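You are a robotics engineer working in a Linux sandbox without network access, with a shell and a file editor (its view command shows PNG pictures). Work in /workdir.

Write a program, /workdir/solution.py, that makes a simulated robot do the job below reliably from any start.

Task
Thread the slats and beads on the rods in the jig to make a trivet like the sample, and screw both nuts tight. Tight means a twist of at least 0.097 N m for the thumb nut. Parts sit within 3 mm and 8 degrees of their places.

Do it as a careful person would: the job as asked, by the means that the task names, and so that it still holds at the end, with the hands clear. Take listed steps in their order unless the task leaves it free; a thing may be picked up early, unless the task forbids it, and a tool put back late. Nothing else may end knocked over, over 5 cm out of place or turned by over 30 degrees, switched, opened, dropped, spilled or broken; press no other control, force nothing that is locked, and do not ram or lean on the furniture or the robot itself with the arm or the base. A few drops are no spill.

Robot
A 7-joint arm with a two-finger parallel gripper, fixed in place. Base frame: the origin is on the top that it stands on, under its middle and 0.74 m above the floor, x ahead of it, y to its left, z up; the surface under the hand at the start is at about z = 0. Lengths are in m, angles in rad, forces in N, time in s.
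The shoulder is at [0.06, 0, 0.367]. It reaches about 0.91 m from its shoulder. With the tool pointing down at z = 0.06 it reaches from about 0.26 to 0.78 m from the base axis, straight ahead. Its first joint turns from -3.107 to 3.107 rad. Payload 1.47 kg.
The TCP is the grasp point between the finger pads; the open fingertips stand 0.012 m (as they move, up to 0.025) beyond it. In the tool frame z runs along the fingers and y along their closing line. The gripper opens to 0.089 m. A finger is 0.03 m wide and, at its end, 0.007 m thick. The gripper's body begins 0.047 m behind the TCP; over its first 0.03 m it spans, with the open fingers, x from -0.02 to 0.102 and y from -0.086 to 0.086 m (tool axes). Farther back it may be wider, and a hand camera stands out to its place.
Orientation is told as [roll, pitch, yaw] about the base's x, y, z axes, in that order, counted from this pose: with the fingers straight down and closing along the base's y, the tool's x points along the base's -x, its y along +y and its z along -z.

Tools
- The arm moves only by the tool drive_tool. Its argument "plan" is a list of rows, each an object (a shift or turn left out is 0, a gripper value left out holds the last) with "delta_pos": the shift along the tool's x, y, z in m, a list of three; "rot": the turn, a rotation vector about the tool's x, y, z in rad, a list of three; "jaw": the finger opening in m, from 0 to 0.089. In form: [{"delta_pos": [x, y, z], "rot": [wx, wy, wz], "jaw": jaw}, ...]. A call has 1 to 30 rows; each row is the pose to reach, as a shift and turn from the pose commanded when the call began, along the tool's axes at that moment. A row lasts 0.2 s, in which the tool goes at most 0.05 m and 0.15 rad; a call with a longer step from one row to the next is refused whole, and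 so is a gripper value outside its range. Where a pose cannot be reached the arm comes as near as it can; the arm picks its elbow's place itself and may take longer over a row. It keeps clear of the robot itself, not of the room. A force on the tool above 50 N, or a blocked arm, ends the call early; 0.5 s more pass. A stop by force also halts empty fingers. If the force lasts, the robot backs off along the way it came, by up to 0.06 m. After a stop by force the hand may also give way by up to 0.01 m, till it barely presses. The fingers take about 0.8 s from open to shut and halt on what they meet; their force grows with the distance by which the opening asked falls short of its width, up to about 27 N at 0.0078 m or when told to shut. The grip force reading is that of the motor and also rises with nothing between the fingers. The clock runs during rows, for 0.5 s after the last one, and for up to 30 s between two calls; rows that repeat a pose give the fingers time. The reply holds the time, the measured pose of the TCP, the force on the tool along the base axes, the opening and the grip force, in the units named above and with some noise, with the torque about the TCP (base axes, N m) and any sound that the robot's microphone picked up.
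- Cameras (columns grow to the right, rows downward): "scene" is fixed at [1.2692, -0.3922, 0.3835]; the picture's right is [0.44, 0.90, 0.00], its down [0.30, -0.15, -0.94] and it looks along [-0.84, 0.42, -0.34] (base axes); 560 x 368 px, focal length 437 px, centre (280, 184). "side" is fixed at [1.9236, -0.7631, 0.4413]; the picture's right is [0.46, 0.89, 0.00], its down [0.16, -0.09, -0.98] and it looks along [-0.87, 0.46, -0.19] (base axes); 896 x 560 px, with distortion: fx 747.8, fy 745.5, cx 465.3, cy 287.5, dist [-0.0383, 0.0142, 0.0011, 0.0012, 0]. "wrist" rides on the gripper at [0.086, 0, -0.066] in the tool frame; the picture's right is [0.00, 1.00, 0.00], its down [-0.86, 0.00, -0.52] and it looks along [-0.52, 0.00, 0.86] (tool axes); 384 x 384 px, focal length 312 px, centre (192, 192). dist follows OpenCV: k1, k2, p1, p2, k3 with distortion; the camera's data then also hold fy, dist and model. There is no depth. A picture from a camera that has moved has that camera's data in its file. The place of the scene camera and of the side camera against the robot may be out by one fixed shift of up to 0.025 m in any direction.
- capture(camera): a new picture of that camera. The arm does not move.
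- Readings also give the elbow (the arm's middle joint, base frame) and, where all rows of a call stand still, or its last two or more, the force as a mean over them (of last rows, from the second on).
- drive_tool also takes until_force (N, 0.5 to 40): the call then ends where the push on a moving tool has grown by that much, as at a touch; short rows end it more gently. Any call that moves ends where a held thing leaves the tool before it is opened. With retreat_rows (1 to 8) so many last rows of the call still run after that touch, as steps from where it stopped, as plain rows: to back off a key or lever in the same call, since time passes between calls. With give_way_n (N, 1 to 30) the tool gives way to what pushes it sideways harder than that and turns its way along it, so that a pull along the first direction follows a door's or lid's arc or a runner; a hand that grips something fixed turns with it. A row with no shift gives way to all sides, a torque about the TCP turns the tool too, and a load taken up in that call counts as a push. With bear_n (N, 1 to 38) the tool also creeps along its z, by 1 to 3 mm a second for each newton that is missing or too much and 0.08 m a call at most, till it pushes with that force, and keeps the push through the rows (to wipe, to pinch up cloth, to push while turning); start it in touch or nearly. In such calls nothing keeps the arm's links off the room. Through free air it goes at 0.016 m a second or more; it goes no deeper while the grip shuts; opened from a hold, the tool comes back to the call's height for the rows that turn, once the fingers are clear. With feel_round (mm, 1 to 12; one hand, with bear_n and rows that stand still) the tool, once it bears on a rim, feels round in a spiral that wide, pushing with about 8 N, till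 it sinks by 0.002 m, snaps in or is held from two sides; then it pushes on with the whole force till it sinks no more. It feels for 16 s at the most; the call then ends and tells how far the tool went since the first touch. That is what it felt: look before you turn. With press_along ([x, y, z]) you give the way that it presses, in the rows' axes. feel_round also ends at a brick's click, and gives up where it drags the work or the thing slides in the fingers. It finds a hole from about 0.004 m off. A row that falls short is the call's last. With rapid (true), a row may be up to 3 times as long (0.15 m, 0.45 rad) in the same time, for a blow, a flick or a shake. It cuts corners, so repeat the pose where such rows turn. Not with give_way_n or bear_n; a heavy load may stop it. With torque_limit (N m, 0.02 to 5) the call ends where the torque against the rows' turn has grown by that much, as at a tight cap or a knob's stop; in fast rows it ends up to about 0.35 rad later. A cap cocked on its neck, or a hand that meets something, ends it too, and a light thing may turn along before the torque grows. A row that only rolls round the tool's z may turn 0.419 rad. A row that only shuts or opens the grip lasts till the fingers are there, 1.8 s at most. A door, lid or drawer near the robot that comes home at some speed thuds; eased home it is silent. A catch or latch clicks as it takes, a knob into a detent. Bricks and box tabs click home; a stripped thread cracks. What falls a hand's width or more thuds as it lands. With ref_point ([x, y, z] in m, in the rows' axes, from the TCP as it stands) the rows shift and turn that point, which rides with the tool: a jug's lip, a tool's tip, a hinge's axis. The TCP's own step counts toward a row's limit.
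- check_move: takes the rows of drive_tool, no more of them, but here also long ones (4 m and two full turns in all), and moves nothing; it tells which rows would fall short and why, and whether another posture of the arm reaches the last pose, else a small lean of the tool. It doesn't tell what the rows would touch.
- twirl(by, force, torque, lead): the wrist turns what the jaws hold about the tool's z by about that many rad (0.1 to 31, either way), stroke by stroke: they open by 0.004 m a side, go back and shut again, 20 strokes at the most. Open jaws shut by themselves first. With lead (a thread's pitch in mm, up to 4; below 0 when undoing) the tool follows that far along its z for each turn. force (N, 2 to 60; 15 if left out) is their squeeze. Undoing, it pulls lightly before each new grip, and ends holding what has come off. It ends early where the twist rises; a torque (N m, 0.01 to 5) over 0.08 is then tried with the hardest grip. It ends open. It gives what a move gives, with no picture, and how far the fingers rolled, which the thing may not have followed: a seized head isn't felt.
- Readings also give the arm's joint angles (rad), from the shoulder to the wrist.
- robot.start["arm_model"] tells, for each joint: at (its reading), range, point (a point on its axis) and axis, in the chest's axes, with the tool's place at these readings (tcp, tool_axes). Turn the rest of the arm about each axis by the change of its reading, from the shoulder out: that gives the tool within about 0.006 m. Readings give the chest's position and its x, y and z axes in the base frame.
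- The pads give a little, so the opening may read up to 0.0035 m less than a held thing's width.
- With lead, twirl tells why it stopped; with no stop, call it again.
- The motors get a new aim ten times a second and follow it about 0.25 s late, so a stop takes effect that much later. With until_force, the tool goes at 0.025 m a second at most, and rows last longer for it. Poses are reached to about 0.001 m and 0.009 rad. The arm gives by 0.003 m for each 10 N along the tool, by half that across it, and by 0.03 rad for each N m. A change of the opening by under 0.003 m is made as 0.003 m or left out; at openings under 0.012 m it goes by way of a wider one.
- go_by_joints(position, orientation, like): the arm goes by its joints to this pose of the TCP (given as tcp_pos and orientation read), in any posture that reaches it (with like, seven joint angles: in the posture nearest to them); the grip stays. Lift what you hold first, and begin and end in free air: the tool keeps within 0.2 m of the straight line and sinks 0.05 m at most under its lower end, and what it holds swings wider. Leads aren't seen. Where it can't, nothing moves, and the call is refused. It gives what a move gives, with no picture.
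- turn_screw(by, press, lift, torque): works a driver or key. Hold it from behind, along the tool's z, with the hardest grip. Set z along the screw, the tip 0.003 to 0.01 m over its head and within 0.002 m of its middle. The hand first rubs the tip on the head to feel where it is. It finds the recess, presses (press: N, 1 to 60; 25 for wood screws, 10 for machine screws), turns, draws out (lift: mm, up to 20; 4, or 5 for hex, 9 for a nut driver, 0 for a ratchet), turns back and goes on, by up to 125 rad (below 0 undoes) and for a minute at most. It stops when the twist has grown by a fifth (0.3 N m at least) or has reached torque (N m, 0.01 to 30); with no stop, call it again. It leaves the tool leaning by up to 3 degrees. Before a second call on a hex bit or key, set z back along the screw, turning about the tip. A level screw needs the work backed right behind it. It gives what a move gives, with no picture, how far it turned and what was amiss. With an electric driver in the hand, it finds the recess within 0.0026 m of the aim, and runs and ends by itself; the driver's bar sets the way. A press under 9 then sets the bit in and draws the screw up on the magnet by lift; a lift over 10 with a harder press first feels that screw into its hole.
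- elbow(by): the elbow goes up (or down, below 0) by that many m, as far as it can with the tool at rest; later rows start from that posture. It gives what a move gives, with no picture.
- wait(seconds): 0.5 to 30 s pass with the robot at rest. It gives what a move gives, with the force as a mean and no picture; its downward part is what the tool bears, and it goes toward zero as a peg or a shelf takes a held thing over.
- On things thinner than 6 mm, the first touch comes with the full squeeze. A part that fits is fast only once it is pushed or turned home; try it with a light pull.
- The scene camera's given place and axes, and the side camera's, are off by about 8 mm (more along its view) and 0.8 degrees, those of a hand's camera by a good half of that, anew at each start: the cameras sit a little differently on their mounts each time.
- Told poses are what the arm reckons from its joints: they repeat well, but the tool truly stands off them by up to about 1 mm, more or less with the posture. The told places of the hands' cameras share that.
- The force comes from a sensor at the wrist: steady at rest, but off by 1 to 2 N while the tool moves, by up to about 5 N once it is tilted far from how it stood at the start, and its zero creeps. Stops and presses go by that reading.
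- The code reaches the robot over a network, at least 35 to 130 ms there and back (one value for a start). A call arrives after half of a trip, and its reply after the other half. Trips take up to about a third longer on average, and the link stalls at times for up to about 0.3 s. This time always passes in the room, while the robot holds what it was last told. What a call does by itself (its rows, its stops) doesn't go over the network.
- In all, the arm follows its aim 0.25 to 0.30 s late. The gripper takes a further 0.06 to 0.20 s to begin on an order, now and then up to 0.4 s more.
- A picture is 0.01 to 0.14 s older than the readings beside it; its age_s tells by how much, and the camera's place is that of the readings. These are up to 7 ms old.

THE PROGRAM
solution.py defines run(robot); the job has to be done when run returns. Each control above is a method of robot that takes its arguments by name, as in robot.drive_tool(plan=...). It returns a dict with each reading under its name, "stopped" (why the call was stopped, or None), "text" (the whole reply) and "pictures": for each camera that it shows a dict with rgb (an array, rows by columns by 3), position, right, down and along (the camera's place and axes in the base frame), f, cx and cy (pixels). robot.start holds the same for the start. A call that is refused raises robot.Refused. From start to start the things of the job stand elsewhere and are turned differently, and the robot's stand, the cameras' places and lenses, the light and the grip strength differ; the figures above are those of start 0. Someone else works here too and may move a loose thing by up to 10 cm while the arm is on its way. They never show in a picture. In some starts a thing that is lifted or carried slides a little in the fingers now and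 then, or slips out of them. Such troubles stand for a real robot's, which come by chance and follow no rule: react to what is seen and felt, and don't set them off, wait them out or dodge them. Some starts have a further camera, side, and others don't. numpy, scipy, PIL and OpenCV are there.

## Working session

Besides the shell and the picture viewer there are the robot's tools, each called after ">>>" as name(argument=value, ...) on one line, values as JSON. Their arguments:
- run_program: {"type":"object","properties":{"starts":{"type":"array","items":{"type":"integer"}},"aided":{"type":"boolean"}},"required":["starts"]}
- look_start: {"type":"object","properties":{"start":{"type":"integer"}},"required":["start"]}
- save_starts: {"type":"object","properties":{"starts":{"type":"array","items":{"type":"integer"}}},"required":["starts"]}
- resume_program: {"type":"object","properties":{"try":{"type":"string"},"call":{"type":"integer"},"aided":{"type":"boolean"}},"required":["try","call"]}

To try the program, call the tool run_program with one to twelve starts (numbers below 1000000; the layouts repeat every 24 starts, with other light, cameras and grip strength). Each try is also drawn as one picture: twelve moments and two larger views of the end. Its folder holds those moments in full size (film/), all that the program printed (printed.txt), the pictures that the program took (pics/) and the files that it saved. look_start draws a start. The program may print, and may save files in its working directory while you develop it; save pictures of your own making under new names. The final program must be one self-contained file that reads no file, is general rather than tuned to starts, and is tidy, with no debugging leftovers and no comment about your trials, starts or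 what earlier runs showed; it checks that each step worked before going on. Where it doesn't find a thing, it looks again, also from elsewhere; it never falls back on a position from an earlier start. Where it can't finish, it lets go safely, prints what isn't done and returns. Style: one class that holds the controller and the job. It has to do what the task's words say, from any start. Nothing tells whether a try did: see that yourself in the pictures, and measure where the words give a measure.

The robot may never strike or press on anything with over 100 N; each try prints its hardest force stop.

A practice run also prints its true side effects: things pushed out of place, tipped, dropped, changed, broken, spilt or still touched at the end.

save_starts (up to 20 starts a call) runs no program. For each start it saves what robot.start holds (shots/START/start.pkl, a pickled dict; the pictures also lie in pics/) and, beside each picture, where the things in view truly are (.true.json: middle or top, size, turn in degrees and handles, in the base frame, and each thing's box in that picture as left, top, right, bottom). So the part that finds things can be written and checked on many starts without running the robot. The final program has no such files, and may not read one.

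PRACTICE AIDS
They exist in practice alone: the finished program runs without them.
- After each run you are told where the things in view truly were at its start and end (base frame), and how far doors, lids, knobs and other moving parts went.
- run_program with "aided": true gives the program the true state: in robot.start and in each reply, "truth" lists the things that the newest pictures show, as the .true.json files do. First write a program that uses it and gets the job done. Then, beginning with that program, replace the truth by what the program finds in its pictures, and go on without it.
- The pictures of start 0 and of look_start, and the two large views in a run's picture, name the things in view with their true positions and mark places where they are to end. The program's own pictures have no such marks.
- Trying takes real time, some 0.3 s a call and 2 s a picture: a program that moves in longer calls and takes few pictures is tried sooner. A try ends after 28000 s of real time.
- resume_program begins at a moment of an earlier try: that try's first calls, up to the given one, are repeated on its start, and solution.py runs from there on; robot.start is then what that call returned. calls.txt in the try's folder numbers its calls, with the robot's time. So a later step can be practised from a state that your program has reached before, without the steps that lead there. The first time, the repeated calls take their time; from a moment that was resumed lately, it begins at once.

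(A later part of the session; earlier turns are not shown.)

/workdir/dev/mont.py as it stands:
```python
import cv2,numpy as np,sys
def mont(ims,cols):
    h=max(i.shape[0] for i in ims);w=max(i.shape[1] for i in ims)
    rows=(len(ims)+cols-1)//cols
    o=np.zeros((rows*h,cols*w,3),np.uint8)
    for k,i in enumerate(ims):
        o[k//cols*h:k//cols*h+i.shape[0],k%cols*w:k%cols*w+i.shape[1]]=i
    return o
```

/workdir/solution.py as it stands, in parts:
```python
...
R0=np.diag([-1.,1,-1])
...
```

>>> run_program(starts=[0], aided=true)

```text
start 0: the program ran to its end; ended at 27 s after 25 calls; force stops 0; side effects: none; picture: runs/003_start0/film.png
truly, at the start (base frame, m): black bead middle [0.456, 0.018, 0.006], turned 8.0 degrees; pale slat middle [0.704, -0.054, 0.008], turned 92.0 degrees; black bead middle [0.41, 0.212, 0.006], turned -3.0 degrees; black bead middle [0.482, 0.194, 0.006], turned -43.0 degrees; dark slat middle [0.794, -0.06, 0.014], turned 118.0 degrees; black bead middle [0.604, 0.22, 0.006], turned -6.0 degrees; black bead middle [0.52, 0.158, 0.006], turned 45.0 degrees; pale slat middle [0.892, -0.053, 0.017], turned -107.0 degrees; black bead middle [0.399, -0.101, 0.006], turned -10.0 degrees; black bead middle [0.578, -0.063, 0.006], turned -160.0 degrees; dark slat middle [0.86, 0.115, 0.015], turned -68.0 degrees; black bead middle [0.656, -0.008, 0.006], turned 95.0 degrees; black bead middle [0.53, -0.012, 0.006], turned 117.0 degrees; pale slat middle [0.744, 0.219, 0.008], turned 18.0 degrees; thumb nut middle [0.64, 0.239, 0.009], turned -168.0 degrees; thumb nut middle [0.637, -0.043, 0.009], turned 109.0 degrees
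truly, at the end (base frame, m): black bead middle [0.456, 0.018, 0.006], turned 8.0 degrees; pale slat middle [0.704, -0.054, 0.008], turned 92.0 degrees; black bead middle [0.41, 0.212, 0.006], turned -3.0 degrees; black bead middle [0.482, 0.194, 0.006], turned -43.0 degrees; dark slat middle [0.794, -0.06, 0.014], turned 118.0 degrees; black bead middle [0.604, 0.22, 0.006], turned -6.0 degrees; black bead middle [0.52, 0.158, 0.006], turned 45.0 degrees; pale slat middle [0.892, -0.053, 0.017], turned -107.0 degrees; black bead middle [0.399, -0.101, 0.006], turned -10.0 degrees; black bead middle [0.578, -0.063, 0.006], turned -160.0 degrees; dark slat middle [0.86, 0.115, 0.015], turned -68.0 degrees; black bead middle [0.656, -0.008, 0.006], turned 95.0 degrees; black bead middle [0.53, -0.012, 0.006], turned 117.0 degrees; pale slat middle [0.744, 0.219, 0.008], turned 18.0 degrees; thumb nut middle [0.64, 0.239, 0.009], turned -168.0 degrees; thumb nut middle [0.637, -0.043, 0.009], turned 109.0 degrees
[0.704, -0.054, 0.008], 'size': [0.153, 0.016, 0.015], 'yaw': 92.0, 'tilt': 0, 'foot_top_z': [0.0, 0.015]}, {'name': 'black bead', 'centre': [0.41, 0.212, 0.006], 'size': [0.014, 0.014, 0.013], 'yaw': -3.0, 'tilt': 0, 'foot_top_z': [0.0, 0.013]}, {'name': 'black bead', 'centre': [0.482, 0.194, 0.006], 'size': [0.014, 0.014, 0.013], 'yaw': -43.0, 'tilt': 0, 'foot_top_z': [0.0, 0.013]}, {'name': 'dark slat', 'centre': [0.794, -0.06, 0.014], 'size': [0.153, 0.016, 0.015], 'yaw': 118.0, 'tilt': 8, 'foot_top_z': [0.0, 0.027]}, {'name': 'black bead', 'centre': [0.604, 0.22, 0.006], 'size': [0.014, 0.014, 0.013], 'yaw': -6.0, 'tilt': 0, 'foot_top_z': [0.0, 0.013]}, {'name': 'black bead', 'centre': [0.52, 0.158, 0.006], 'size': [0.014, 0.014, 0.013], 'yaw': 45.0, 'tilt':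 0, 'foot_top_z': [0.0, 0.013]}, {'name': 'pale slat', 'centre': [0.892, -0.053, 0.017], 'size': [0.153, 0.016, 0.015], 'yaw': -107.0, 'tilt': 17, 'foot_top_z': [0.0, 0.033]}, {'name': 'black bead', 'centre': [0.399, -0.101, 0.006], 'size': [0.014, 0.014, 0.013], 'yaw': -10.0, 'tilt': 0, 'foot_top_z': [0.0, 0.013]}, {'name': 'black bead', 'centre': [0.578, -0.063, 0.006], 'size': [0.014, 0.014, 0.013], 'yaw': -160.0, 'tilt': 0, 'foot_top_z': [0.0, 0.013]}, {'name': 'dark slat', 'centre': [0.86, 0.115, 0.015], 'size': [0.153, 0.016, 0.015], 'yaw': -68.0, 'tilt': 12, 'foot_top_z': [0.0, 0.029]}, {'name': 'black bead', 'centre': [0.656, -0.008, 0.006], 'size': [0.014, 0.014, 0.013], 'yaw': 95.0, 'tilt': 0, 'foot_top_z': [0.0, 0.013]}, {'name': 'black bead', 'centre': [0.53, -0.012, 0.006], 'size': [0.014, 0.014, 0.013], 'yaw': 117.0, 'tilt': 0, 'foot_top_z': [0.0, 0.013]}, {'name': 'pale slat', 'centre': [0.744, 0.219, 0.008], 'size': [0.153, 0.016, 0.015], 'yaw': 18.0, 'tilt': 0, 'foot_top_z': [0.0, 0.015]}, {'name': 'thumb nut', 'centre': [0.64, 0.239, 0.009], 'size': [0.015, 0.015, 0.017], 'yaw': -168.0, 'tilt': 0, 'foot_top_z': [0.0, 0.017]}, {'name': 'thumb nut', 'centre': [0.637, -0.043, 0.009], 'size': [0.015, 0.015, 0.017], 'yaw': 109.0, 'tilt': 0, 'foot_top_z': [0.0, 0.017]}], 'pictures': {}}
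clock: 26.7
tcp_pos: [0.6596, -0.0544, 0.0593]
orientation: [0.0, 0.001, 0.005]
ft_force: [0.1, 0.0, -0.3]
mean force: [0.06, 0.06, -0.23]
ft_torque: [0.01, 0.03, 0.0]
finger_gap: 0.0888
grip_force: 0.1
joint angles: [2.161, -1.709, -1.592, 1.538, -1.707, 1.546, -2.587]
elbow: [0.265, -0.2119, 0.326]
chest position: [0.0001, 0.0002, 0.3669]
chest axes: [[1.0, 0.0, 0.0], [0.0, 1.0, 0.0], [0.0, 0.0, 1.0]]
```

```bash
cd /workdir; ls runs/003_start0 runs/003_start0/*/ | head -60; cut -c1-260 runs/003_start0/printed.txt; cat runs/003_start0/calls.txt | cut -c1-150 | head -8; grep -o "^{'stopped.*" runs/003_start0/printed.txt | cut -c1-900
```

```text
runs/003_start0:
calls.txt
film
film.png
log.pkl
pics
printed.txt
solution.py

runs/003_start0/film/:
00_0s.png
01_0s.png
02_6s.png
03_6s.png
04_11s.png
05_11s.png
06_17s.png
07_17s.png
08_23s.png
09_23s.png
10_27s.png
11_27s.png

runs/003_start0/pics/:
000_scene.json
000_scene.png
000_side.json
000_side.png
000_wrist.json
000_wrist.png
002_wrist.json
002_wrist.png
004_wrist.json
004_wrist.png
007_wrist.json
007_wrist.png
009_wrist.json
009_wrist.png
012_wrist.json
012_wrist.png
014_wrist.json
014_wrist.png
019_wrist.json
019_wrist.png
021_wrist.json
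021_wrist.png
025_wrist.json
025_wrist.png
027_wrist.json
027_wrist.png
go [0.4  0.1  0.36] err [0.7 0.7 0.7] [0. 0. 0.] None [] 0.96 2.6
clock: 2.6
tcp_pos: [0.4007, 0.1007, 0.3607]
orientation: [0.0, 0.0, 0.0]
ft_force: [-0.1, 0.0, 0.0]
ft_torque: [0.03, -0.03, 0.01]
finger_gap: 0.0888
grip_force: 0.1
joint angles: [0.463, -0.415, -0.15, 2.344, -0.065, 1.21, -2.794]
elbow: [-0.0002, -0.0381, 0.6559]
joints allow a turn about the tool's z of: [6.109, -0.349]
chest position: [0.0001, 0.0002, 0.3669]
chest axes: [[1.0, 0.0, 0.0], [0.0, 1.0, 0.0], [0.0, 0.0, 1.0]]
dict_keys(['stopped', 'text', 'clock', 'tcp_pos', 'orientation', 'ft_force', 'ft_torque', 'finger_gap', 'grip_force', 'joint angles', 'elbow', "joints allow a turn about the tool's z of", 'chest position', 'chest axes', 'truth', 'pictures'])
snap 0  0.59
taken
dict_keys(['stopped', 'text', 'taken', 'truth', 'pictures'])
go [0.4  0.1  0.25] err [-0.9 -0.1  0.1] [-0.002  0.003  0.   ] None [] 0.45 3.9
snap 1  0.51
go [0.45 0.08 0.23] err [ 0.3 -0.3 -0.5] [ 0.002 -0.003 -0.   ] None [] 0.68 5.8
snap 2  0.82
go [0.55 0.   0.23] err [-42.6  34.3   0.1] [ 0.0007  0.0019 -0.6708] None [] 1.48 9.9
snap 3  0.61
go [0.55 0.06 0.23] err [-43.3 -25.5  -0.2] [-0.0022  0.0029 -0.6708] None [] 0.56 11.4
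snap 4  0.88
go [0.55 0.06 0.23] err [-43.3 -25.5  -0.3] [-0.0022  0.0029 -0.6708] None [] 0.41 12.8
snap 5  0.53
go [0.456 0.    0.23 ] err [-0.3 -0.5  0.5] [-0.    -0.007 -0.007] None [] 0.83 14.9
go [ 0.399 -0.101  0.23 ] err [ 1.9  0.1 -0.4] [0.002 0.    0.005] None [] 0.75 17.0
go [ 0.399 -0.101  0.06 ] err [-1.5 -0.1 -0.3] [-0.     0.004 -0.   ] None [] 0.75 18.5
snap 6  0.48
go [ 0.399 -0.101  0.03 ] err [-0.1 -0.2  0.1] [-0.     0.003  0.   ] None [] 0.49 20.0
snap 7  0.4
go [ 0.637 -0.043  0.1  ] err [-1.1 -1.2  0.2] [-0.002 -0.006  0.   ] None [] 0.93 22.7
go [ 0.637 -0.043  0.04 ] err [0.8 0.7 0.4] [0. 0. 0.] None [] 0.61 23.7
snap 8  0.47
go [ 0.66  -0.054  0.06 ] err [-0.4 -0.4 -0.6] [0. 0. 0.] None [] 0.55 25.4
snap 9  0.47
{'stopped': None, 'text': 'would fall short: row 1 (row 1: joint 7 at its end (1 is at the shoulder); short by 0.082 m and 0.0 rad; no clear posture reaches the last pose from here)', 'would fall short': 'row 1 (row 1: joint 7 at its end (1 is at the shoulder)
clock: 26.7
tcp_pos: [0.6596, -0.0544, 0.0593]
orientation: [0.0, 0.001, 0.005]
ft_force: [0.1, 0.0, -0.3]
mean force: [0.06, 0.06, -0.23]
ft_torque: [0.01, 0.03, 0.0]
finger_gap: 0.0888
grip_force: 0.1
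joint angles: [2.161, -1.709, -1.592, 1.538, -1.707, 1.546, -2.587]
elbow: [0.265, -0.2119, 0.326]
chest position: [0.0001, 0.0002, 0.3669]
chest axes: [[1.0, 0.0, 0.0], [0.0, 1.0, 0.0], [0.0, 0.0, 1.0]]
1 2.6 s drive_tool
2 2.7 s capture
3 3.9 s drive_tool
4 4.0 s capture
5 5.8 s drive_tool
6 5.9 s capture
7 9.9 s drive_tool
8 10.0 s capture
{'stopped': None, 'text': 'would fall short: row 1 (row 1: joint 7 at its end (1 is at the shoulder); short by 0.082 m and 0.0 rad; no clear posture reaches the last pose from here)', 'would fall short': 'row 1 (row 1: joint 7 at its end (1 is at the shoulder); short by 0.082 m and 0.0 rad; no clear posture reaches the last pose from here)', 'truth': [{'name': 'black bead', 'centre': [0.456, 0.018, 0.006], 'size': [0.014, 0.014, 0.013], 'yaw': 8.0, 'tilt': 0, 'foot_top_z': [0.0, 0.013]}, {'name': 'pale slat', 'centre': [0.704, -0.054, 0.008], 'size': [0.153, 0.016, 0.015], 'yaw': 92.0, 'tilt': 0, 'foot_top_z': [0.0, 0.015]}, {'name': 'black bead', 'centre': [0.41, 0.212, 0.006], 'size': [0.014, 0.014, 0.013], 'yaw': -3.0, 'tilt': 0, 'foot_top_z': [0.0, 0.013]}, {'name': 'black bead', 'centre': [0.482, 0.194, 0.006], 'size': [0.014, 0.014, 0.013], 'yaw': -43.0, 'tilt': 0, 'foot_top_z': [0
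```

View /workdir/runs/003_start0/film.png

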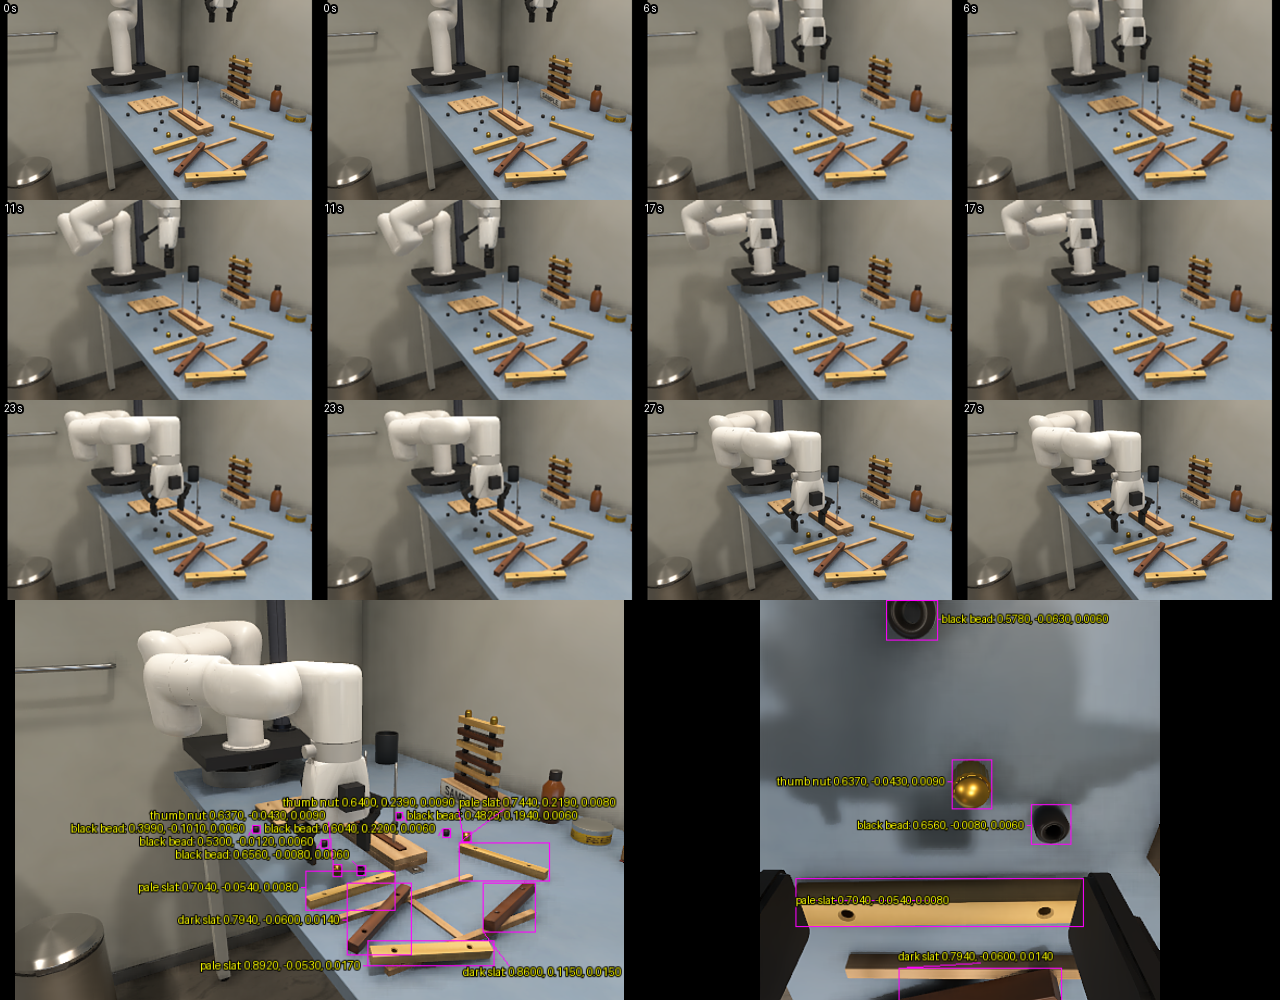

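```bash
cd /workdir; python3 -c "
import sys,glob;sys.path.insert(0,'dev')
from mont import *
fs=sorted(glob.glob('runs/003_start0/pics/*wrist.png'))
ims=[cv2.resize(cv2.imread(fs[i]),None,fx=1.5,fy=1.5,interpolation=cv2.INTER_CUBIC) for i in (3,4,5,7,8,9)]
cv2.imwrite('view/a.png',mont(ims,3))
"
```

```text
(no output)
```

View /workdir/view/a.png

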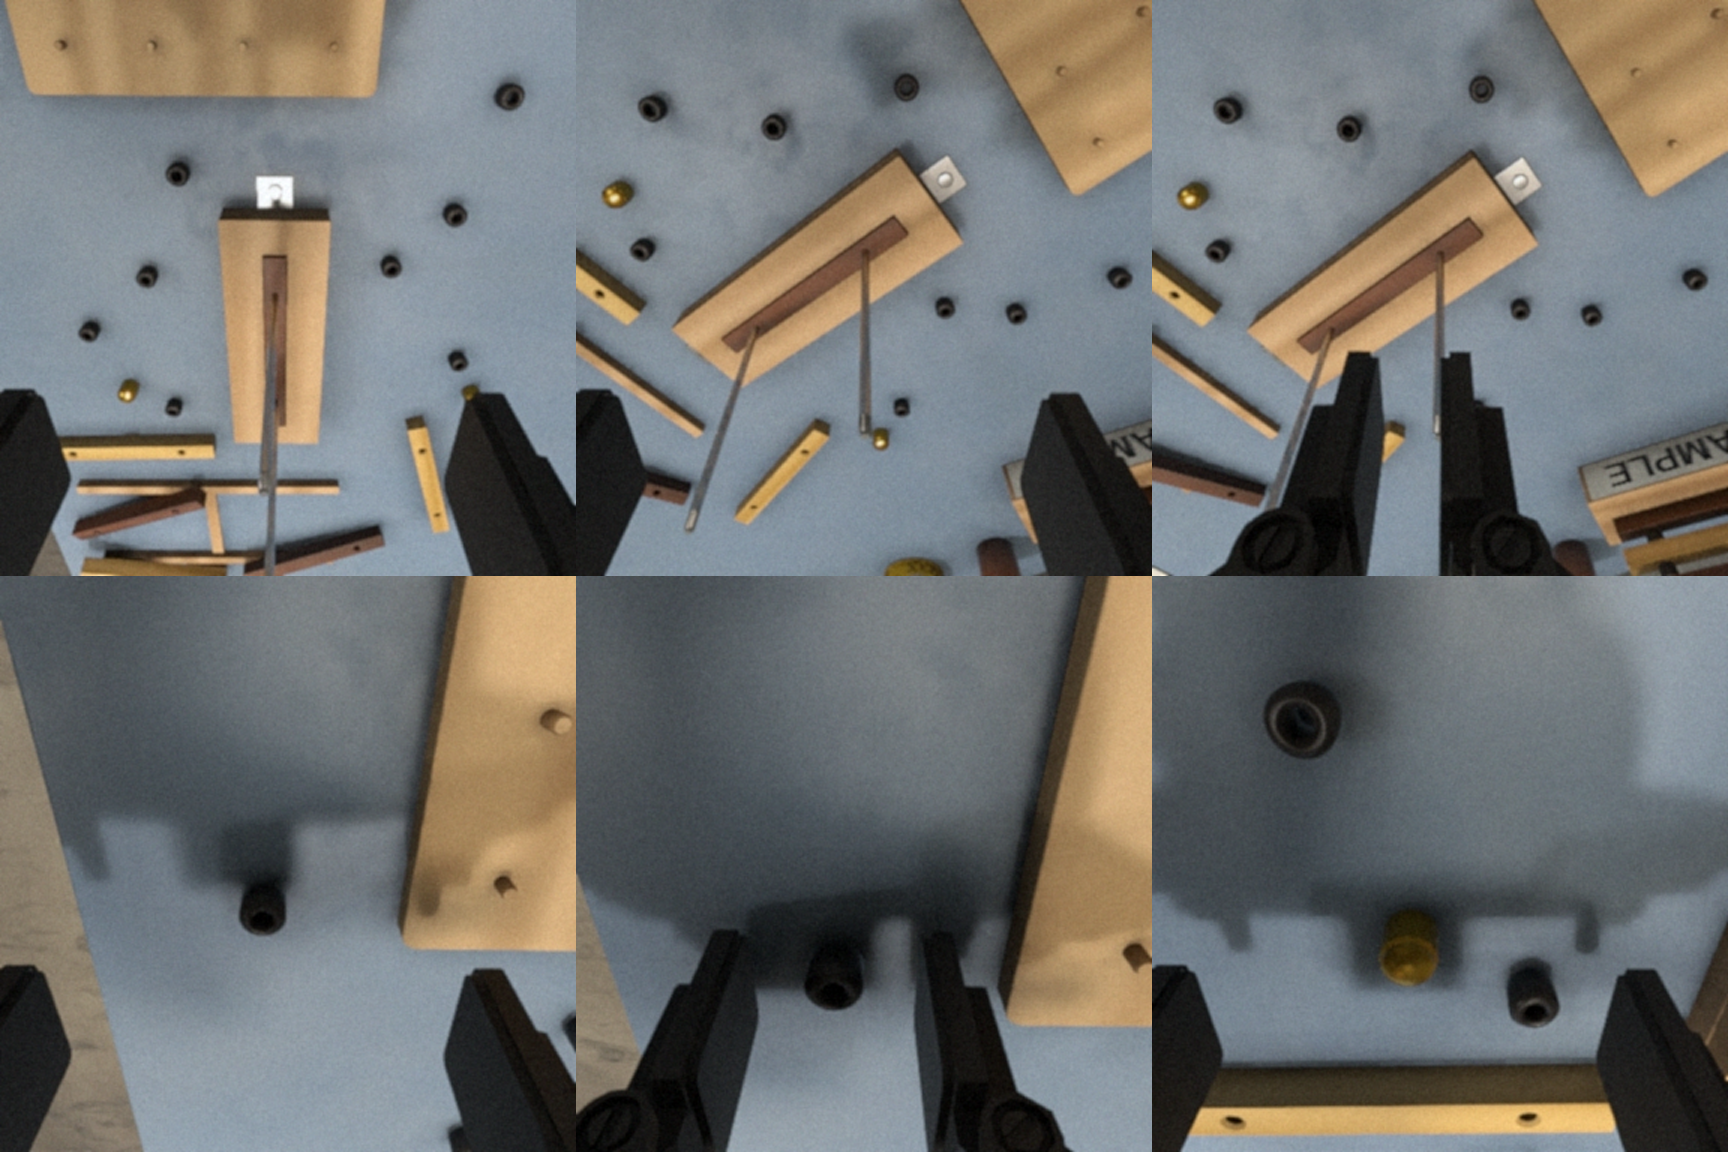

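```bash
cd /workdir; cat > dev/base.py <<'E'
import numpy as np, pickle, time, cv2
from types import SimpleNamespace as Rec
from scipy.spatial.transform import Rotation as Rot
DOWN=np.diag([-1.,1,-1])
def rotv(w): return cv2.Rodrigues(np.asarray(w,float))[0]
def logr(R): return Rot.from_matrix(R).as_rotvec()
def wrap(a): return (a+np.pi)%(2*np.pi)-np.pi
def hand(heading,pitch=0.,roll=0.):
    """tool x (camera side) along heading; pitch>0 swings the fingers toward the camera side"""
    return rotv([0,0,heading])@rotv([roll,0,0])@rotv([0,-pitch,0])@np.diag([1.,-1,-1])
class A:
    def __init__(s,robot):
        s.r=robot; s.m=robot.start['arm_model']; s.chest=np.array(robot.start['chest position']); s.take(robot.start); s.cp,s.cR=s.p,s.R; s.log=[]; s.verbose=True
    def take(s,o):
        s.o=o; s.p=np.array(o['tcp_pos']); s.R=Rot.from_euler('xyz',o['orientation']).as_matrix()@DOWN; s.q=np.array(o['joint angles']); return o
    def fk(s,q):
        R=np.eye(3);t=np.zeros(3);ax=[];pt=[]
        for a,p,d in zip(np.array(s.m['axis']),np.array(s.m['point']),q-np.array(s.m['at'])):
            ax.append(R@a);pt.append(R@p+t+s.chest)
            r=rotv(a/np.linalg.norm(a)*d); t=R@(p-r@p)+t; R=R@r
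        return R@np.array(s.m['tcp'])+t+s.chest,R@np.array(s.m['tool_axes']).T,np.array(ax),np.array(pt)
    def ik(s,p,R):
        az=np.arctan2(p[1],p[0]-0.06)
        q=np.array([az,0.3,0,1.7,0,1.1,0]); 
        Rf=s.fk(q)[1]; q[6]=np.arctan2(R[:,0]@Rf[:,1],R[:,0]@Rf[:,0])
        lo,hi=np.array(s.m['range']).T; hi=hi.copy();hi[3]=2.6
        for i in range(40):
            pf,Rf,ax,pt=s.fk(q); e=np.r_[p-pf,0.3*logr(R@Rf.T)]
            if np.linalg.norm(e)<1e-4: return q
            J=np.vstack([np.cross(ax,pf-pt).T,0.3*ax.T]);J[:,2]=0
            dq=J.T@np.linalg.solve(J@J.T+1e-4*np.eye(6),e)
            q=np.clip(q+dq*min(1,0.4/abs(dq).max()),lo,hi)
        return None
    def path(s,poses,jaw=None,step=0.045,**kw):
        pts=[];p0,R0=s.cp,s.cR
        for p,R in poses:
            p=np.array(p,float);w=logr(R0.T@R)
            n=int(max(1,np.ceil(np.linalg.norm(p-p0)/step),np.ceil(np.linalg.norm(w)/0.14)))
            pts+=[(p0+(p-p0)*k/n,R0@rotv(w*k/n)) for k in range(1,n+1)];p0,R0=p,R
        while pts:
            ch,pts=pts[:20],pts[20:]
            rows=[dict(delta_pos=(s.cR.T@(p-s.cp)).tolist(),rot=logr(s.cR.T@R).tolist()) for p,R in ch]
            if jaw is not None:
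                for r in rows: r['jaw']=jaw
            o=s.take(s.r.drive_tool(plan=rows,**kw)); s.cp,s.cR=ch[-1]
            if s.verbose: print('go',np.round(s.cp,4),'err',np.round((s.p-s.cp)*1000,1),np.round(logr(s.R@s.cR.T),3),o['stopped'],'q',np.round(s.q,2),'F',o['ft_force'],'gap',o['finger_gap'],o['grip_force'],'t',o['clock'])
            if o['stopped'] or np.linalg.norm(s.p-s.cp)>0.004:
                print(o['text']); s.cp,s.cR=s.p,s.R; break
        return o
    def go(s,p,R=None,**kw): return s.path([(p,s.cR if R is None else R)],**kw)
    def joints(s,p,R):
        q=s.ik(np.array(p),R)
        o=s.take(s.r.go_by_joints(position=list(map(float,p)),orientation=Rot.from_matrix(R@DOWN.T).as_euler('xyz').tolist(),like=q.tolist()))
        print('joints',np.round(q,2),np.round(s.q,2),np.round((s.p-p)*1000,1),o['clock'])
        s.cp,s.cR=np.array(p),R
    def snap(s,tag='',cam='wrist'):
        o=s.r.capture(camera=cam); s.log.append(dict(tag=tag,pic=o['pictures'][cam],p=s.p,R=s.R,q=s.q,gap=s.o['finger_gap'],truth=o.get('truth')))
        return o
    def save(s): pickle.dump(s.log,open('log.pkl','wb'))
E
cat dev/base.py > solution.py; cat >> solution.py <<'E'
def run(robot):
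    a=A(robot)
    a.go([0.40,0.1,0.42],hand(np.pi/2+0.3))
    a.joints([0.42,0.05,0.42],hand(0.1,0.54)); a.snap()
    a.go([0.60,0.08,0.42]); a.snap()
    a.go([0.60,-0.1,0.35],hand(0)); a.snap()
    a.go([0.48,-0.08,0.25],hand(0)); a.snap()
    a.go([0.48,-0.08,0.06],jaw=0.014)
    for k in range(6): a.go(a.cp+[0.0002,0,0])
    for k in range(6): a.go(a.cp+[0,0.0003,0])
    a.go([0.48,-0.08,0.035])
    o=a.go([0.48,-0.08,0.015],until_force=3,step=0.002); print(robot.wait(seconds=0.5)['text'])
    a.go([0.48,-0.08,0.035],jaw=0.03)
    a.go([0.48,-0.08,0.035],jaw=0.03)
    o=a.go([0.48,-0.08,0.015],until_force=3,step=0.001); print(robot.wait(seconds=0.5)['text'])
    a.go([0.48,-0.08,0.05],jaw=0.03)
    a.snap('s','scene'); a.snap('s','side')
    a.go([0.48,-0.08,0.25],hand(0))
    a.go([0.70,-0.1,0.25],hand(0,0.3)); a.snap()
    a.go([0.80,-0.05,0.15],hand(0,0.54)); a.snap()
    a.go([0.86,-0.05,0.08],hand(0,0.54)); a.snap()
    a.go([0.7,0.05,0.3],hand(0,0.));
    a.go([0.5,0.25,0.3],hand(1.5,0.));
    a.go([0.5,0.0,0.3],hand(-1.5,0.));
    a.snap('s','scene')
    a.save()
E
```

```text
(no output)
```

>>> run_program(starts=[0])

```text
start 0: the program crashed; ended at 3 s after 1 calls; force stops 0; side effects: none; picture: runs/004_start0/film.png
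truly, at the start (base frame, m): black bead middle [0.456, 0.018, 0.006], turned 8.0 degrees; pale slat middle [0.704, -0.054, 0.008], turned 92.0 degrees; black bead middle [0.41, 0.212, 0.006], turned -3.0 degrees; black bead middle [0.482, 0.194, 0.006], turned -43.0 degrees; dark slat middle [0.794, -0.06, 0.014], turned 118.0 degrees; black bead middle [0.604, 0.22, 0.006], turned -6.0 degrees; black bead middle [0.52, 0.158, 0.006], turned 45.0 degrees; pale slat middle [0.892, -0.053, 0.017], turned -107.0 degrees; black bead middle [0.399, -0.101, 0.006], turned -10.0 degrees; black bead middle [0.578, -0.063, 0.006], turned -160.0 degrees; dark slat middle [0.86, 0.115, 0.015], turned -68.0 degrees; black bead middle [0.656, -0.008, 0.006], turned 95.0 degrees; black bead middle [0.53, -0.012, 0.006], turned 117.0 degrees; pale slat middle [0.744, 0.219, 0.008], turned 18.0 degrees; thumb nut middle [0.64, 0.239, 0.009], turned -168.0 degrees; thumb nut middle [0.637, -0.043, 0.009], turned 109.0 degrees
truly, at the end (base frame, m): black bead middle [0.251, 0.092, 0.006], turned 66.0 degrees; black bead middle [0.456, 0.018, 0.006], turned 8.0 degrees; pale slat middle [0.704, -0.054, 0.008], turned 92.0 degrees; black bead middle [0.41, 0.212, 0.006], turned -3.0 degrees; black bead middle [0.482, 0.194, 0.006], turned -43.0 degrees; dark slat middle [0.794, -0.06, 0.014], turned 118.0 degrees; black bead middle [0.604, 0.22, 0.006], turned -6.0 degrees; black bead middle [0.52, 0.158, 0.006], turned 45.0 degrees; pale slat middle [0.892, -0.053, 0.017], turned -107.0 degrees; black bead middle [0.399, -0.101, 0.006], turned -10.0 degrees; black bead middle [0.578, -0.063, 0.006], turned -160.0 degrees; dark slat middle [0.86, 0.115, 0.015], turned -68.0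 degrees; black bead middle [0.656, -0.008, 0.006], turned 95.0 degrees; black bead middle [0.53, -0.012, 0.006], turned 117.0 degrees; pale slat middle [0.744, 0.219, 0.008], turned 18.0 degrees; thumb nut middle [0.64, 0.239, 0.009], turned -168.0 degrees
go [0.4  0.1  0.42] err [ 0.  -0.8  0.2] [-0.001  0.003 -0.002] None q [ 0.36 -0.42 -0.06  2.18 -0.02  1.38 -1.56] F [-0.5, -0.2, -0.3] gap 0.0888 0.1 t 2.6
Traceback (most recent call last):
  File "solution.py", line 63, in run
    a.joints([0.42,0.05,0.42],hand(0.1,0.54)); a.snap()
    ~~~~~~~~^^^^^^^^^^^^^^^^^^^^^^^^^^^^^^^^^
  File "solution.py", line 53, in joints
    o=s.take(s.r.go_by_joints(position=list(map(float,p)),orientation=Rot.from_matrix(R@DOWN.T).as_euler('xyz').tolist(),like=q.tolist()))
                                                                                                                              ^^^^^^^^
AttributeError: 'NoneType' object has no attribute 'tolist'
```

```bash
cd /workdir; sed -i 's/; hi=hi.copy();hi\[3\]=2.6//' dev/base.py; python3 - <<'E'
import sys;sys.path.insert(0,'dev')
from base import *
np.set_printoptions(precision=4,suppress=True)
a=A(Rec(start=pickle.load(open('shots/0/start.pkl','rb'))))
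p,R,ax,pt=a.fk(np.zeros(7)); print(p,R,ax,pt,sep='\n')
print(a.fk(np.array([0.463, -0.415, -0.15, 2.344, -0.065, 1.21, -2.794]))[0])
print(a.fk(np.array([2.161, -1.709, -1.592, 1.538, -1.707, 1.546, -2.587]))[0])
print(a.ik(np.array([0.42,0.05,0.42]),hand(0.1,0.54)))
for pitch in (0,10,15,20,25,30,40,50):
    R=hand(0,np.radians(pitch)); r=0.7
    while a.ik(np.array([r,0,0.005])-0.024*R[:,2],R) is not None: r+=0.002
    print(pitch,round(r,3),a.ik(np.array([r-.002,0,0.005])-0.024*R[:,2],R))
for z in (0.03,0.1,0.2,0.3):
  for pitch in (0,-15,-30,-45):
    R=hand(0,np.radians(pitch)); r=0.4
    while r>0.05 and a.ik(np.array([r,0,z]),R) is not None: r-=0.005
    print(z,pitch,round(r,3),a.ik(np.array([r+.005,0,z]),R))
E
```

```text
[-0.0408  0.0002  1.2493]
[[-1.      0.0003  0.0001]
 [-0.0003 -1.     -0.    ]
 [ 0.0001 -0.      1.    ]]
[[ 0.      0.      1.    ]
 [-0.      1.      0.    ]
 [ 0.      0.      1.    ]
 [-0.      1.     -0.    ]
 [ 0.0001  0.      1.    ]
 [-0.0002  1.     -0.0001]
 [ 0.0001 -0.      1.    ]]
[[ 0.0601  0.0002  0.3669]
 [ 0.0601  0.0002  0.3669]
 [ 0.0601  0.0002  0.6599]
 [ 0.1127  0.0002  0.6599]
 [ 0.0352  0.0002  1.0024]
 [ 0.0352  0.0002  1.0024]
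 [-0.0408  0.0002  1.0995]]
[0.4002 0.1015 0.3602]
[ 0.6598 -0.0541  0.0592]
[ 0.1494 -0.8249  0.      2.6513 -0.0363  0.776   0.0682]
0 0.78 [-0.0003  1.4881  0.      0.4851 -0.0001  1.1681 -0.0003]
10 0.822 [-0.0003  1.4828  0.      0.5454 -0.      0.9387 -0.0004]
15 0.842 [-0.0003  1.5104  0.      0.5278 -0.      0.8413 -0.0004]
20 0.86 [-0.0003  1.5366  0.      0.5184  0.      0.7374 -0.0004]
25 0.876 [-0.0003  1.5627  0.      0.5145  0.0001  0.6279 -0.0005]
30 0.89 [-0.0003  1.5971  0.      0.5001  0.0001  0.5206 -0.0005]
40 0.91 [-0.0002  1.6646  0.      0.488   0.0004  0.2908 -0.0008]
50 0.918 [-0.0001  1.7273  0.      0.5023  0.0015  0.0393 -0.0018]
0.03 0 0.235 [-0.001   0.3429  0.      3.1472 -0.0003 -0.3486 -0.0009]
0.03 -15 0.175 [-0.0002  0.2397  0.      3.1535  0.0014  0.0101 -0.0019]
0.03 -30 0.105 [-0.0075  0.2969  0.      3.1483 -0.0164  0.2199  0.0093]
0.03 -45 0.06 [-0.0026  0.4638  0.      3.05   -0.0044  0.4131  0.002 ]
0.1 0 0.265 [-0.0006 -0.2327  0.      3.1543  0.0002  0.2199 -0.0011]
0.1 -15 0.2 [-0.0008 -0.315   0.      3.1533 -0.0004  0.565  -0.0007]
0.1 -30 0.135 [-0.0009 -0.2572  0.      3.1442 -0.0006  0.7782 -0.0005]
0.1 -45 0.065 [-0.0011 -0.0894  0.      3.1512 -0.001   0.8651 -0.0003]
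0.2 0 0.24 [-0.0008 -1.0158  0.      3.1553 -0.      1.002  -0.001 ]
0.2 -15 0.165 [-0.0009 -1.1174  0.      3.1535 -0.0003  1.3672 -0.001 ]
0.2 -30 0.105 [-0.0009 -1.0415  0.      3.1489 -0.0005  1.5577 -0.0009]
0.2 -45 0.055 [-0.0009 -0.8513  0.      3.1542 -0.0007  1.624  -0.0008]
0.3 0 0.08 [-0.0059 -2.0216  0.      2.9797 -0.0001  2.1834 -0.006 ]
0.3 -15 0.05 [-0.002  -1.8057  0.      2.9639 -0.0007  2.2451 -0.0024]
0.3 -30 0.05 [-0.0008 -1.451   0.      2.9625 -0.0006  2.1537 -0.0011]
0.3 -45 0.05 [-0.0008 -1.0854  0.      2.941  -0.0007  2.0714 -0.0009]
```

```bash
cd /workdir; cat dev/base.py > solution.py; cat >> solution.py <<'E'
def run(robot):
    a=A(robot)
    a.go([0.40,0.1,0.42],hand(np.pi/2+0.3))
    a.joints([0.42,0.05,0.42],hand(0.1,0.54)); a.snap()
    a.go([0.60,0.08,0.42]); a.snap()
    a.go([0.30,0.0,0.30],hand(0)); a.snap()
    a.go([0.30,-0.15,0.20],hand(-0.5)); a.snap()
    a.go([0.60,-0.1,0.35],hand(0)); a.snap()
    a.go([0.48,-0.08,0.25],hand(0)); a.snap()
    a.go([0.48,-0.08,0.06],jaw=0.014)
    for k in range(6): a.go(a.cp+[0.0002,0,0])
    for k in range(6): a.go(a.cp+[0,0.0003,0])
    a.go([0.48,-0.08,0.035])
    o=a.go([0.48,-0.08,0.015],until_force=3,step=0.002); print(robot.wait(seconds=0.5)['text'])
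    a.go([0.48,-0.08,0.035],jaw=0.03)
    a.go([0.48,-0.08,0.035],jaw=0.03)
    o=a.go([0.48,-0.08,0.015],until_force=3,step=0.001); print(robot.wait(seconds=0.5)['text'])
    a.go([0.48,-0.08,0.05],jaw=0.03)
    a.snap('s','scene'); a.snap('s','side')
    a.go([0.48,-0.08,0.25],hand(0))
    a.go([0.70,-0.1,0.25],hand(0,0.3)); a.snap()
    a.go([0.80,-0.05,0.15],hand(0,0.54)); a.snap()
    a.go([0.86,-0.05,0.08],hand(0,0.54)); a.snap()
    a.go([0.7,0.05,0.3],hand(0,0.));
    a.go([0.5,0.25,0.3],hand(1.5,0.));
    a.go([0.5,0.0,0.3],hand(-1.5,0.));
    a.snap('s','scene')
    a.save()
E
```

```text
(no output)
```

>>> run_program(starts=[0], aided=true)

```text
start 0: the program ran to its end; ended at 57 s after 48 calls; force stops 0; side effects: none; picture: runs/005_start0/film.png
truly, at the start (base frame, m): black bead middle [0.456, 0.018, 0.006], turned 8.0 degrees; pale slat middle [0.704, -0.054, 0.008], turned 92.0 degrees; black bead middle [0.41, 0.212, 0.006], turned -3.0 degrees; black bead middle [0.482, 0.194, 0.006], turned -43.0 degrees; dark slat middle [0.794, -0.06, 0.014], turned 118.0 degrees; black bead middle [0.604, 0.22, 0.006], turned -6.0 degrees; black bead middle [0.52, 0.158, 0.006], turned 45.0 degrees; pale slat middle [0.892, -0.053, 0.017], turned -107.0 degrees; black bead middle [0.399, -0.101, 0.006], turned -10.0 degrees; black bead middle [0.578, -0.063, 0.006], turned -160.0 degrees; dark slat middle [0.86, 0.115, 0.015], turned -68.0 degrees; black bead middle [0.656, -0.008, 0.006], turned 95.0 degrees; black bead middle [0.53, -0.012, 0.006], turned 117.0 degrees; pale slat middle [0.744, 0.219, 0.008], turned 18.0 degrees; thumb nut middle [0.64, 0.239, 0.009], turned -168.0 degrees; thumb nut middle [0.637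, -0.043, 0.009], turned 109.0 degrees
truly, at the end (base frame, m): black bead middle [0.251, 0.092, 0.006], turned 66.0 degrees; black bead middle [0.456, 0.018, 0.006], turned 8.0 degrees; pale slat middle [0.704, -0.054, 0.008], turned 92.0 degrees; black bead middle [0.41, 0.212, 0.006], turned -3.0 degrees; black bead middle [0.482, 0.194, 0.006], turned -43.0 degrees; dark slat middle [0.794, -0.06, 0.014], turned 118.0 degrees; black bead middle [0.604, 0.22, 0.006], turned -6.0 degrees; black bead middle [0.52, 0.158, 0.006], turned 45.0 degrees; pale slat middle [0.892, -0.053, 0.017], turned -107.0 degrees; black bead middle [0.399, -0.101, 0.006], turned -10.0 degrees; black bead middle [0.578, -0.063, 0.006], turned -160.0 degrees; dark slat middle [0.86, 0.115, 0.015], turned -68.0 degrees; black bead middle [0.656, -0.008, 0.006], turned 95.0 degrees; black bead middle [0.53, -0.012, 0.006], turned 117.0 degrees; pale slat middle [0.744, 0.219, 0.008], turned 18.0 degrees; thumb nut middle [0.64, 0.239, 0.009], turned -168.0 degrees
ne, as far along as the tool got q [-0.1   0.56 -0.07  2.36  0.15  0.22 -0.3 ] F [0.4, -0.3, 0.2] gap 0.03 0.2 t 35.5
clock: 35.5
tcp_pos: [0.4798, -0.0799, 0.025]
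orientation: [0.003, 0.002, -3.141]
ft_force: [0.4, -0.3, 0.2]
ft_torque: [0.04, 0.05, 0.0]
finger_gap: 0.03
grip_force: 0.2
joint angles: [-0.096, 0.557, -0.066, 2.36, 0.148, 0.225, -0.297]
elbow: [0.2581, -0.023, 0.588]
joints allow a turn about the tool's z of: [4.014, -3.665]
chest position: [0.0001, 0.0002, 0.3669]
chest axes: [[1.0, 0.0, 0.0], [0.0, 1.0, 0.0], [0.0, 0.0, 1.0]]
stopped in row 13: the force on the tool changed by as much as was asked; the commanded pose now lies on the row's line, as far along as the tool got
clock: 36.6
tcp_pos: [0.4797, -0.0799, 0.025]
orientation: [0.003, 0.002, -3.141]
ft_force: [0.5, 0.0, 0.1]
mean force: [0.31, -0.06, 0.11]
ft_torque: [0.01, 0.08, 0.0]
finger_gap: 0.03
grip_force: 0.1
joint angles: [-0.096, 0.557, -0.066, 2.361, 0.148, 0.225, -0.297]
elbow: [0.2581, -0.023, 0.588]
chest position: [0.0001, 0.0002, 0.3669]
chest axes: [[1.0, 0.0, 0.0], [0.0, 1.0, 0.0], [0.0, 0.0, 1.0]]
go [ 0.48 -0.08  0.05] err [-1.2  0.5 -0.1] [ 0.001  0.002 -0.   ] None q [-0.08  0.48 -0.09  2.38  0.14  0.28 -0.29] F [-0.2, 0.1, -0.1] gap 0.03 0.1 t 37.5
go [ 0.48 -0.08  0.25] err [-0.2 -0.5 -0.9] [ 0.002 -0.    -0.001] None q [-0.03 -0.04 -0.16  2.32 -0.    0.86 -0.18] F [0.4, 0.7, -0.1] gap 0.03 0.0 t 39.3
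go [ 0.7  -0.1   0.25] err [ 0.2 -1.2 -1.4] [0.007 0.003 0.   ] None q [-0.08  0.48 -0.11  1.72  0.17  0.65 -0.28] F [0.1, 0.1, 0.0] gap 0.03 0.1 t 41.1
go [ 0.8  -0.05  0.15] err [-0.5 -0.7 -1. ] [0.001 0.006 0.002] None q [-0.04  0.87 -0.03  1.5   0.22  0.24 -0.26] F [0.1, 0.1, -0.2] gap 0.03 0.0 t 42.7
go [ 0.86 -0.05  0.08] err [-0.4 -0.4 -1.2] [0.001 0.006 0.002] None q [-0.03  1.26 -0.05  0.98  0.2   0.37 -0.2 ] F [-0.1, 0.5, -0.4] gap 0.03 0.1 t 44.2
go [0.7  0.05 0.3 ] err [ 0.2 -0.9 -0.7] [-0.    -0.002 -0.   ] None q [ 0.17  0.64 -0.14  1.23  0.09  1.28  0.03] F [0.4, 0.2, -0.1] gap 0.03 0.0 t 47.1
go [0.5  0.25 0.3 ] err [ 0.1 -0.8  0.1] [ 0.002 -0.005  0.003] None q [ 0.34  0.14  0.19  1.95 -0.03  1.04 -0.96] F [0.5, 0.2, -0.1] gap 0.03 0.3 t 50.0
go [0.5    0.0227 0.3   ] err [ 0.3 -1.1 -0.8] [ 0.004  0.001 -0.001] None q [ 0.1  -0.06 -0.05  2.2   0.    1.01  1.28] F [0.1, 0.0, 0.0] gap 0.03 0.1 t 54.6
go [0.5 0.  0.3] err [-0.1 -0.9  0.4] [ 0.003  0.    -0.001] None q [ 0.06 -0.07 -0.07  2.2  -0.    1.01  1.5 ] F [0.4, 0.1, -0.2] gap 0.03 0.0 t 56.4
```

```bash
cd /workdir; grep -E "^(go|joints |stopped|mean)" runs/005_start0/printed.txt | grep -v allow | head -28 | cut -c1-220;python3 -c "
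import sys,glob;sys.path.insert(0,'dev')
from mont import *
fs=sorted(glob.glob('runs/005_start0/pics/*wrist.png'))[1:]
ims=[cv2.imread(f) for f in fs]
sc=cv2.imread(sorted(glob.glob('runs/005_start0/pics/*scene.png'))[1])
ims.append(cv2.resize(sc[50:242,200:392],None,fx=2,fy=2,interpolation=cv2.INTER_CUBIC))
cv2.imwrite('view/a.png',mont(ims,5))
"
```

```text
go [0.4  0.1  0.42] err [ 0.  -0.8  0.2] [-0.001  0.003 -0.002] None q [ 0.36 -0.42 -0.06  2.18 -0.02  1.38 -1.56] F [-0.5, -0.2, -0.3] gap 0.0888 0.1 t 2.6
joints [ 0.15 -0.82  0.    2.65 -0.04  0.78  0.07] [ 0.14 -0.83  0.01  2.65 -0.03  0.77  0.07] [ 0.2 -0.2 -0.4] 5.3
go [0.6  0.08 0.42] err [0.7 0.6 0.3] [ 0.003  0.003 -0.   ] None q [ 0.13 -0.14  0.03  2.14 -0.04  0.61  0.08] F [0.4, 0.4, 0.0] gap 0.0888 0.1 t 7.0
go [0.3 0.  0.3] err [-0.5  0.2 -0.6] [-0.002 -0.004 -0.   ] None q [ 0.06 -0.84 -0.05  2.79 -0.04  1.19  0.04] F [0.2, 0.4, 0.0] gap 0.0888 0.1 t 9.3
go [ 0.3  -0.15  0.2 ] err [-0.5 -0.4 -0.4] [0.002 0.004 0.004] None q [-0.29 -0.45 -0.3   2.86 -0.2   0.73  0.08] F [0.1, 0.2, -0.1] gap 0.0888 0.0 t 11.2
go [ 0.6  -0.1   0.35] err [ 0.3  0.2 -0.8] [-0.     0.006  0.002] None q [-0.04  0.26 -0.16  1.65  0.04  1.24 -0.21] F [0.1, 0.2, 0.0] gap 0.0888 0.0 t 13.5
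go [ 0.48 -0.08  0.25] err [-0.4  0.6 -0.3] [-0.     0.002  0.   ] None q [-0.02 -0.04 -0.16  2.32 -0.01  0.86 -0.18] F [-0.1, 0.0, -0.1] gap 0.0888 0.0 t 15.0
go [ 0.48 -0.08  0.06] err [ 0.5 -0.2  0.8] [-0.003 -0.002  0.001] None q [-0.07  0.44 -0.1   2.39  0.13  0.31 -0.28] F [0.2, -0.2, 0.0] gap 0.014 0.0 t 16.7
go [ 0.4802 -0.08    0.06  ] err [-0.1  0.2  0.2] [-0.003 -0.002  0.001] None q [-0.07  0.44 -0.1   2.39  0.13  0.31 -0.28] F [0.3, 0.0, 0.0] gap 0.014 0.0 t 17.6
go [ 0.4804 -0.08    0.06  ] err [-0.2  0.2  0.3] [-0.003 -0.002  0.001] None q [-0.07  0.44 -0.1   2.39  0.13  0.31 -0.28] F [0.1, 0.1, 0.1] gap 0.014 0.1 t 18.4
go [ 0.4806 -0.08    0.06  ] err [-0.4  0.2  0.3] [-0.003 -0.002  0.001] None q [-0.07  0.44 -0.1   2.39  0.13  0.31 -0.28] F [0.2, 0.1, 0.0] gap 0.014 0.1 t 19.2
go [ 0.4808 -0.08    0.06  ] err [ 0.1 -0.5  0.1] [-0.003 -0.002  0.001] None q [-0.07  0.45 -0.1   2.39  0.13  0.31 -0.28] F [0.5, 0.1, -0.1] gap 0.014 0.0 t 20.1
go [ 0.481 -0.08   0.06 ] err [-0.1 -0.4  0. ] [-0.003 -0.002  0.001] None q [-0.07  0.45 -0.1   2.39  0.13  0.31 -0.28] F [0.3, -0.1, -0.1] gap 0.014 0.0 t 20.9
go [ 0.4812 -0.08    0.06  ] err [-0.3 -0.5  0. ] [-0.003 -0.002  0.001] None q [-0.07  0.45 -0.1   2.39  0.13  0.31 -0.28] F [0.3, 0.2, 0.1] gap 0.014 0.2 t 21.7
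go [ 0.4812 -0.0797  0.06  ] err [0.4 0.3 0.2] [-0.003 -0.002  0.001] None q [-0.07  0.45 -0.1   2.38  0.13  0.31 -0.28] F [0.4, 0.1, -0.1] gap 0.014 0.0 t 22.5
go [ 0.4812 -0.0794  0.06  ] err [ 0.3 -0.1  0.2] [-0.003 -0.002  0.001] None q [-0.07  0.45 -0.1   2.38  0.13  0.31 -0.28] F [0.3, 0.2, 0.0] gap 0.014 0.1 t 23.4
go [ 0.4812 -0.0791  0.06  ] err [ 0.3 -0.4  0.2] [-0.003 -0.002  0.001] None q [-0.07  0.45 -0.1   2.38  0.13  0.31 -0.28] F [0.2, 0.1, -0.1] gap 0.014 0.1 t 24.2
go [ 0.4812 -0.0788  0.06  ] err [ 0.3 -0.7  0.2] [-0.003 -0.002  0.001] None q [-0.07  0.45 -0.1   2.38  0.13  0.31 -0.28] F [0.4, 0.1, -0.2] gap 0.014 0.1 t 25.0
go [ 0.4812 -0.0785  0.06  ] err [-0.3  0.3  0.3] [-0.003 -0.002  0.001] None q [-0.07  0.45 -0.1   2.39  0.13  0.31 -0.28] F [0.1, 0.1, -0.3] gap 0.014 0.0 t 25.9
go [ 0.4812 -0.0782  0.06  ] err [-0.3 -0.1  0.3] [-0.003 -0.002  0.001] None q [-0.07  0.45 -0.1   2.39  0.13  0.31 -0.28] F [0.1, 0.0, -0.2] gap 0.014 0.0 t 26.7
go [ 0.48  -0.08   0.035] err [ 0.4 -0.1  0.2] [-0.003 -0.002  0.002] None q [-0.09  0.52 -0.08  2.37  0.14  0.25 -0.3 ] F [0.6, -0.2, -0.4] gap 0.014 0.1 t 27.5
go [ 0.48  -0.08   0.015] err [ 0.4 -0.2 10.1] [-0.003 -0.002  0.001] stopped in row 8: the force on the tool changed by as much as was asked; the commanded pose now lies on the row's line, as far along as the tool got q
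stopped in row 8: the force on the tool changed by as much as was asked; the commanded pose now lies on the row's line, as far along as the tool got
mean force: [0.11, 0.0, 0.25]
go [ 0.48  -0.08   0.035] err [-0.6 -0.1  0.3] [0. 0. 0.] None q [-0.09  0.52 -0.08  2.37  0.14  0.25 -0.29] F [0.1, 0.2, 0.0] gap 0.03 0.1 t 31.5
go [ 0.48  -0.08   0.035] err [-0.4  0.   0.1] [0. 0. 0.] None q [-0.09  0.52 -0.08  2.37  0.14  0.25 -0.29] F [0.2, 0.0, -0.1] gap 0.03 0.0 t 32.4
go [ 0.48  -0.08   0.016] err [-0.2  0.1  9. ] [0. 0. 0.] stopped in row 13: the force on the tool changed by as much as was asked; the commanded pose now lies on the row's line, as far along as the tool got q [-0.1   0.
stopped in row 13: the force on the tool changed by as much as was asked; the commanded pose now lies on the row's line, as far along as the tool got
```

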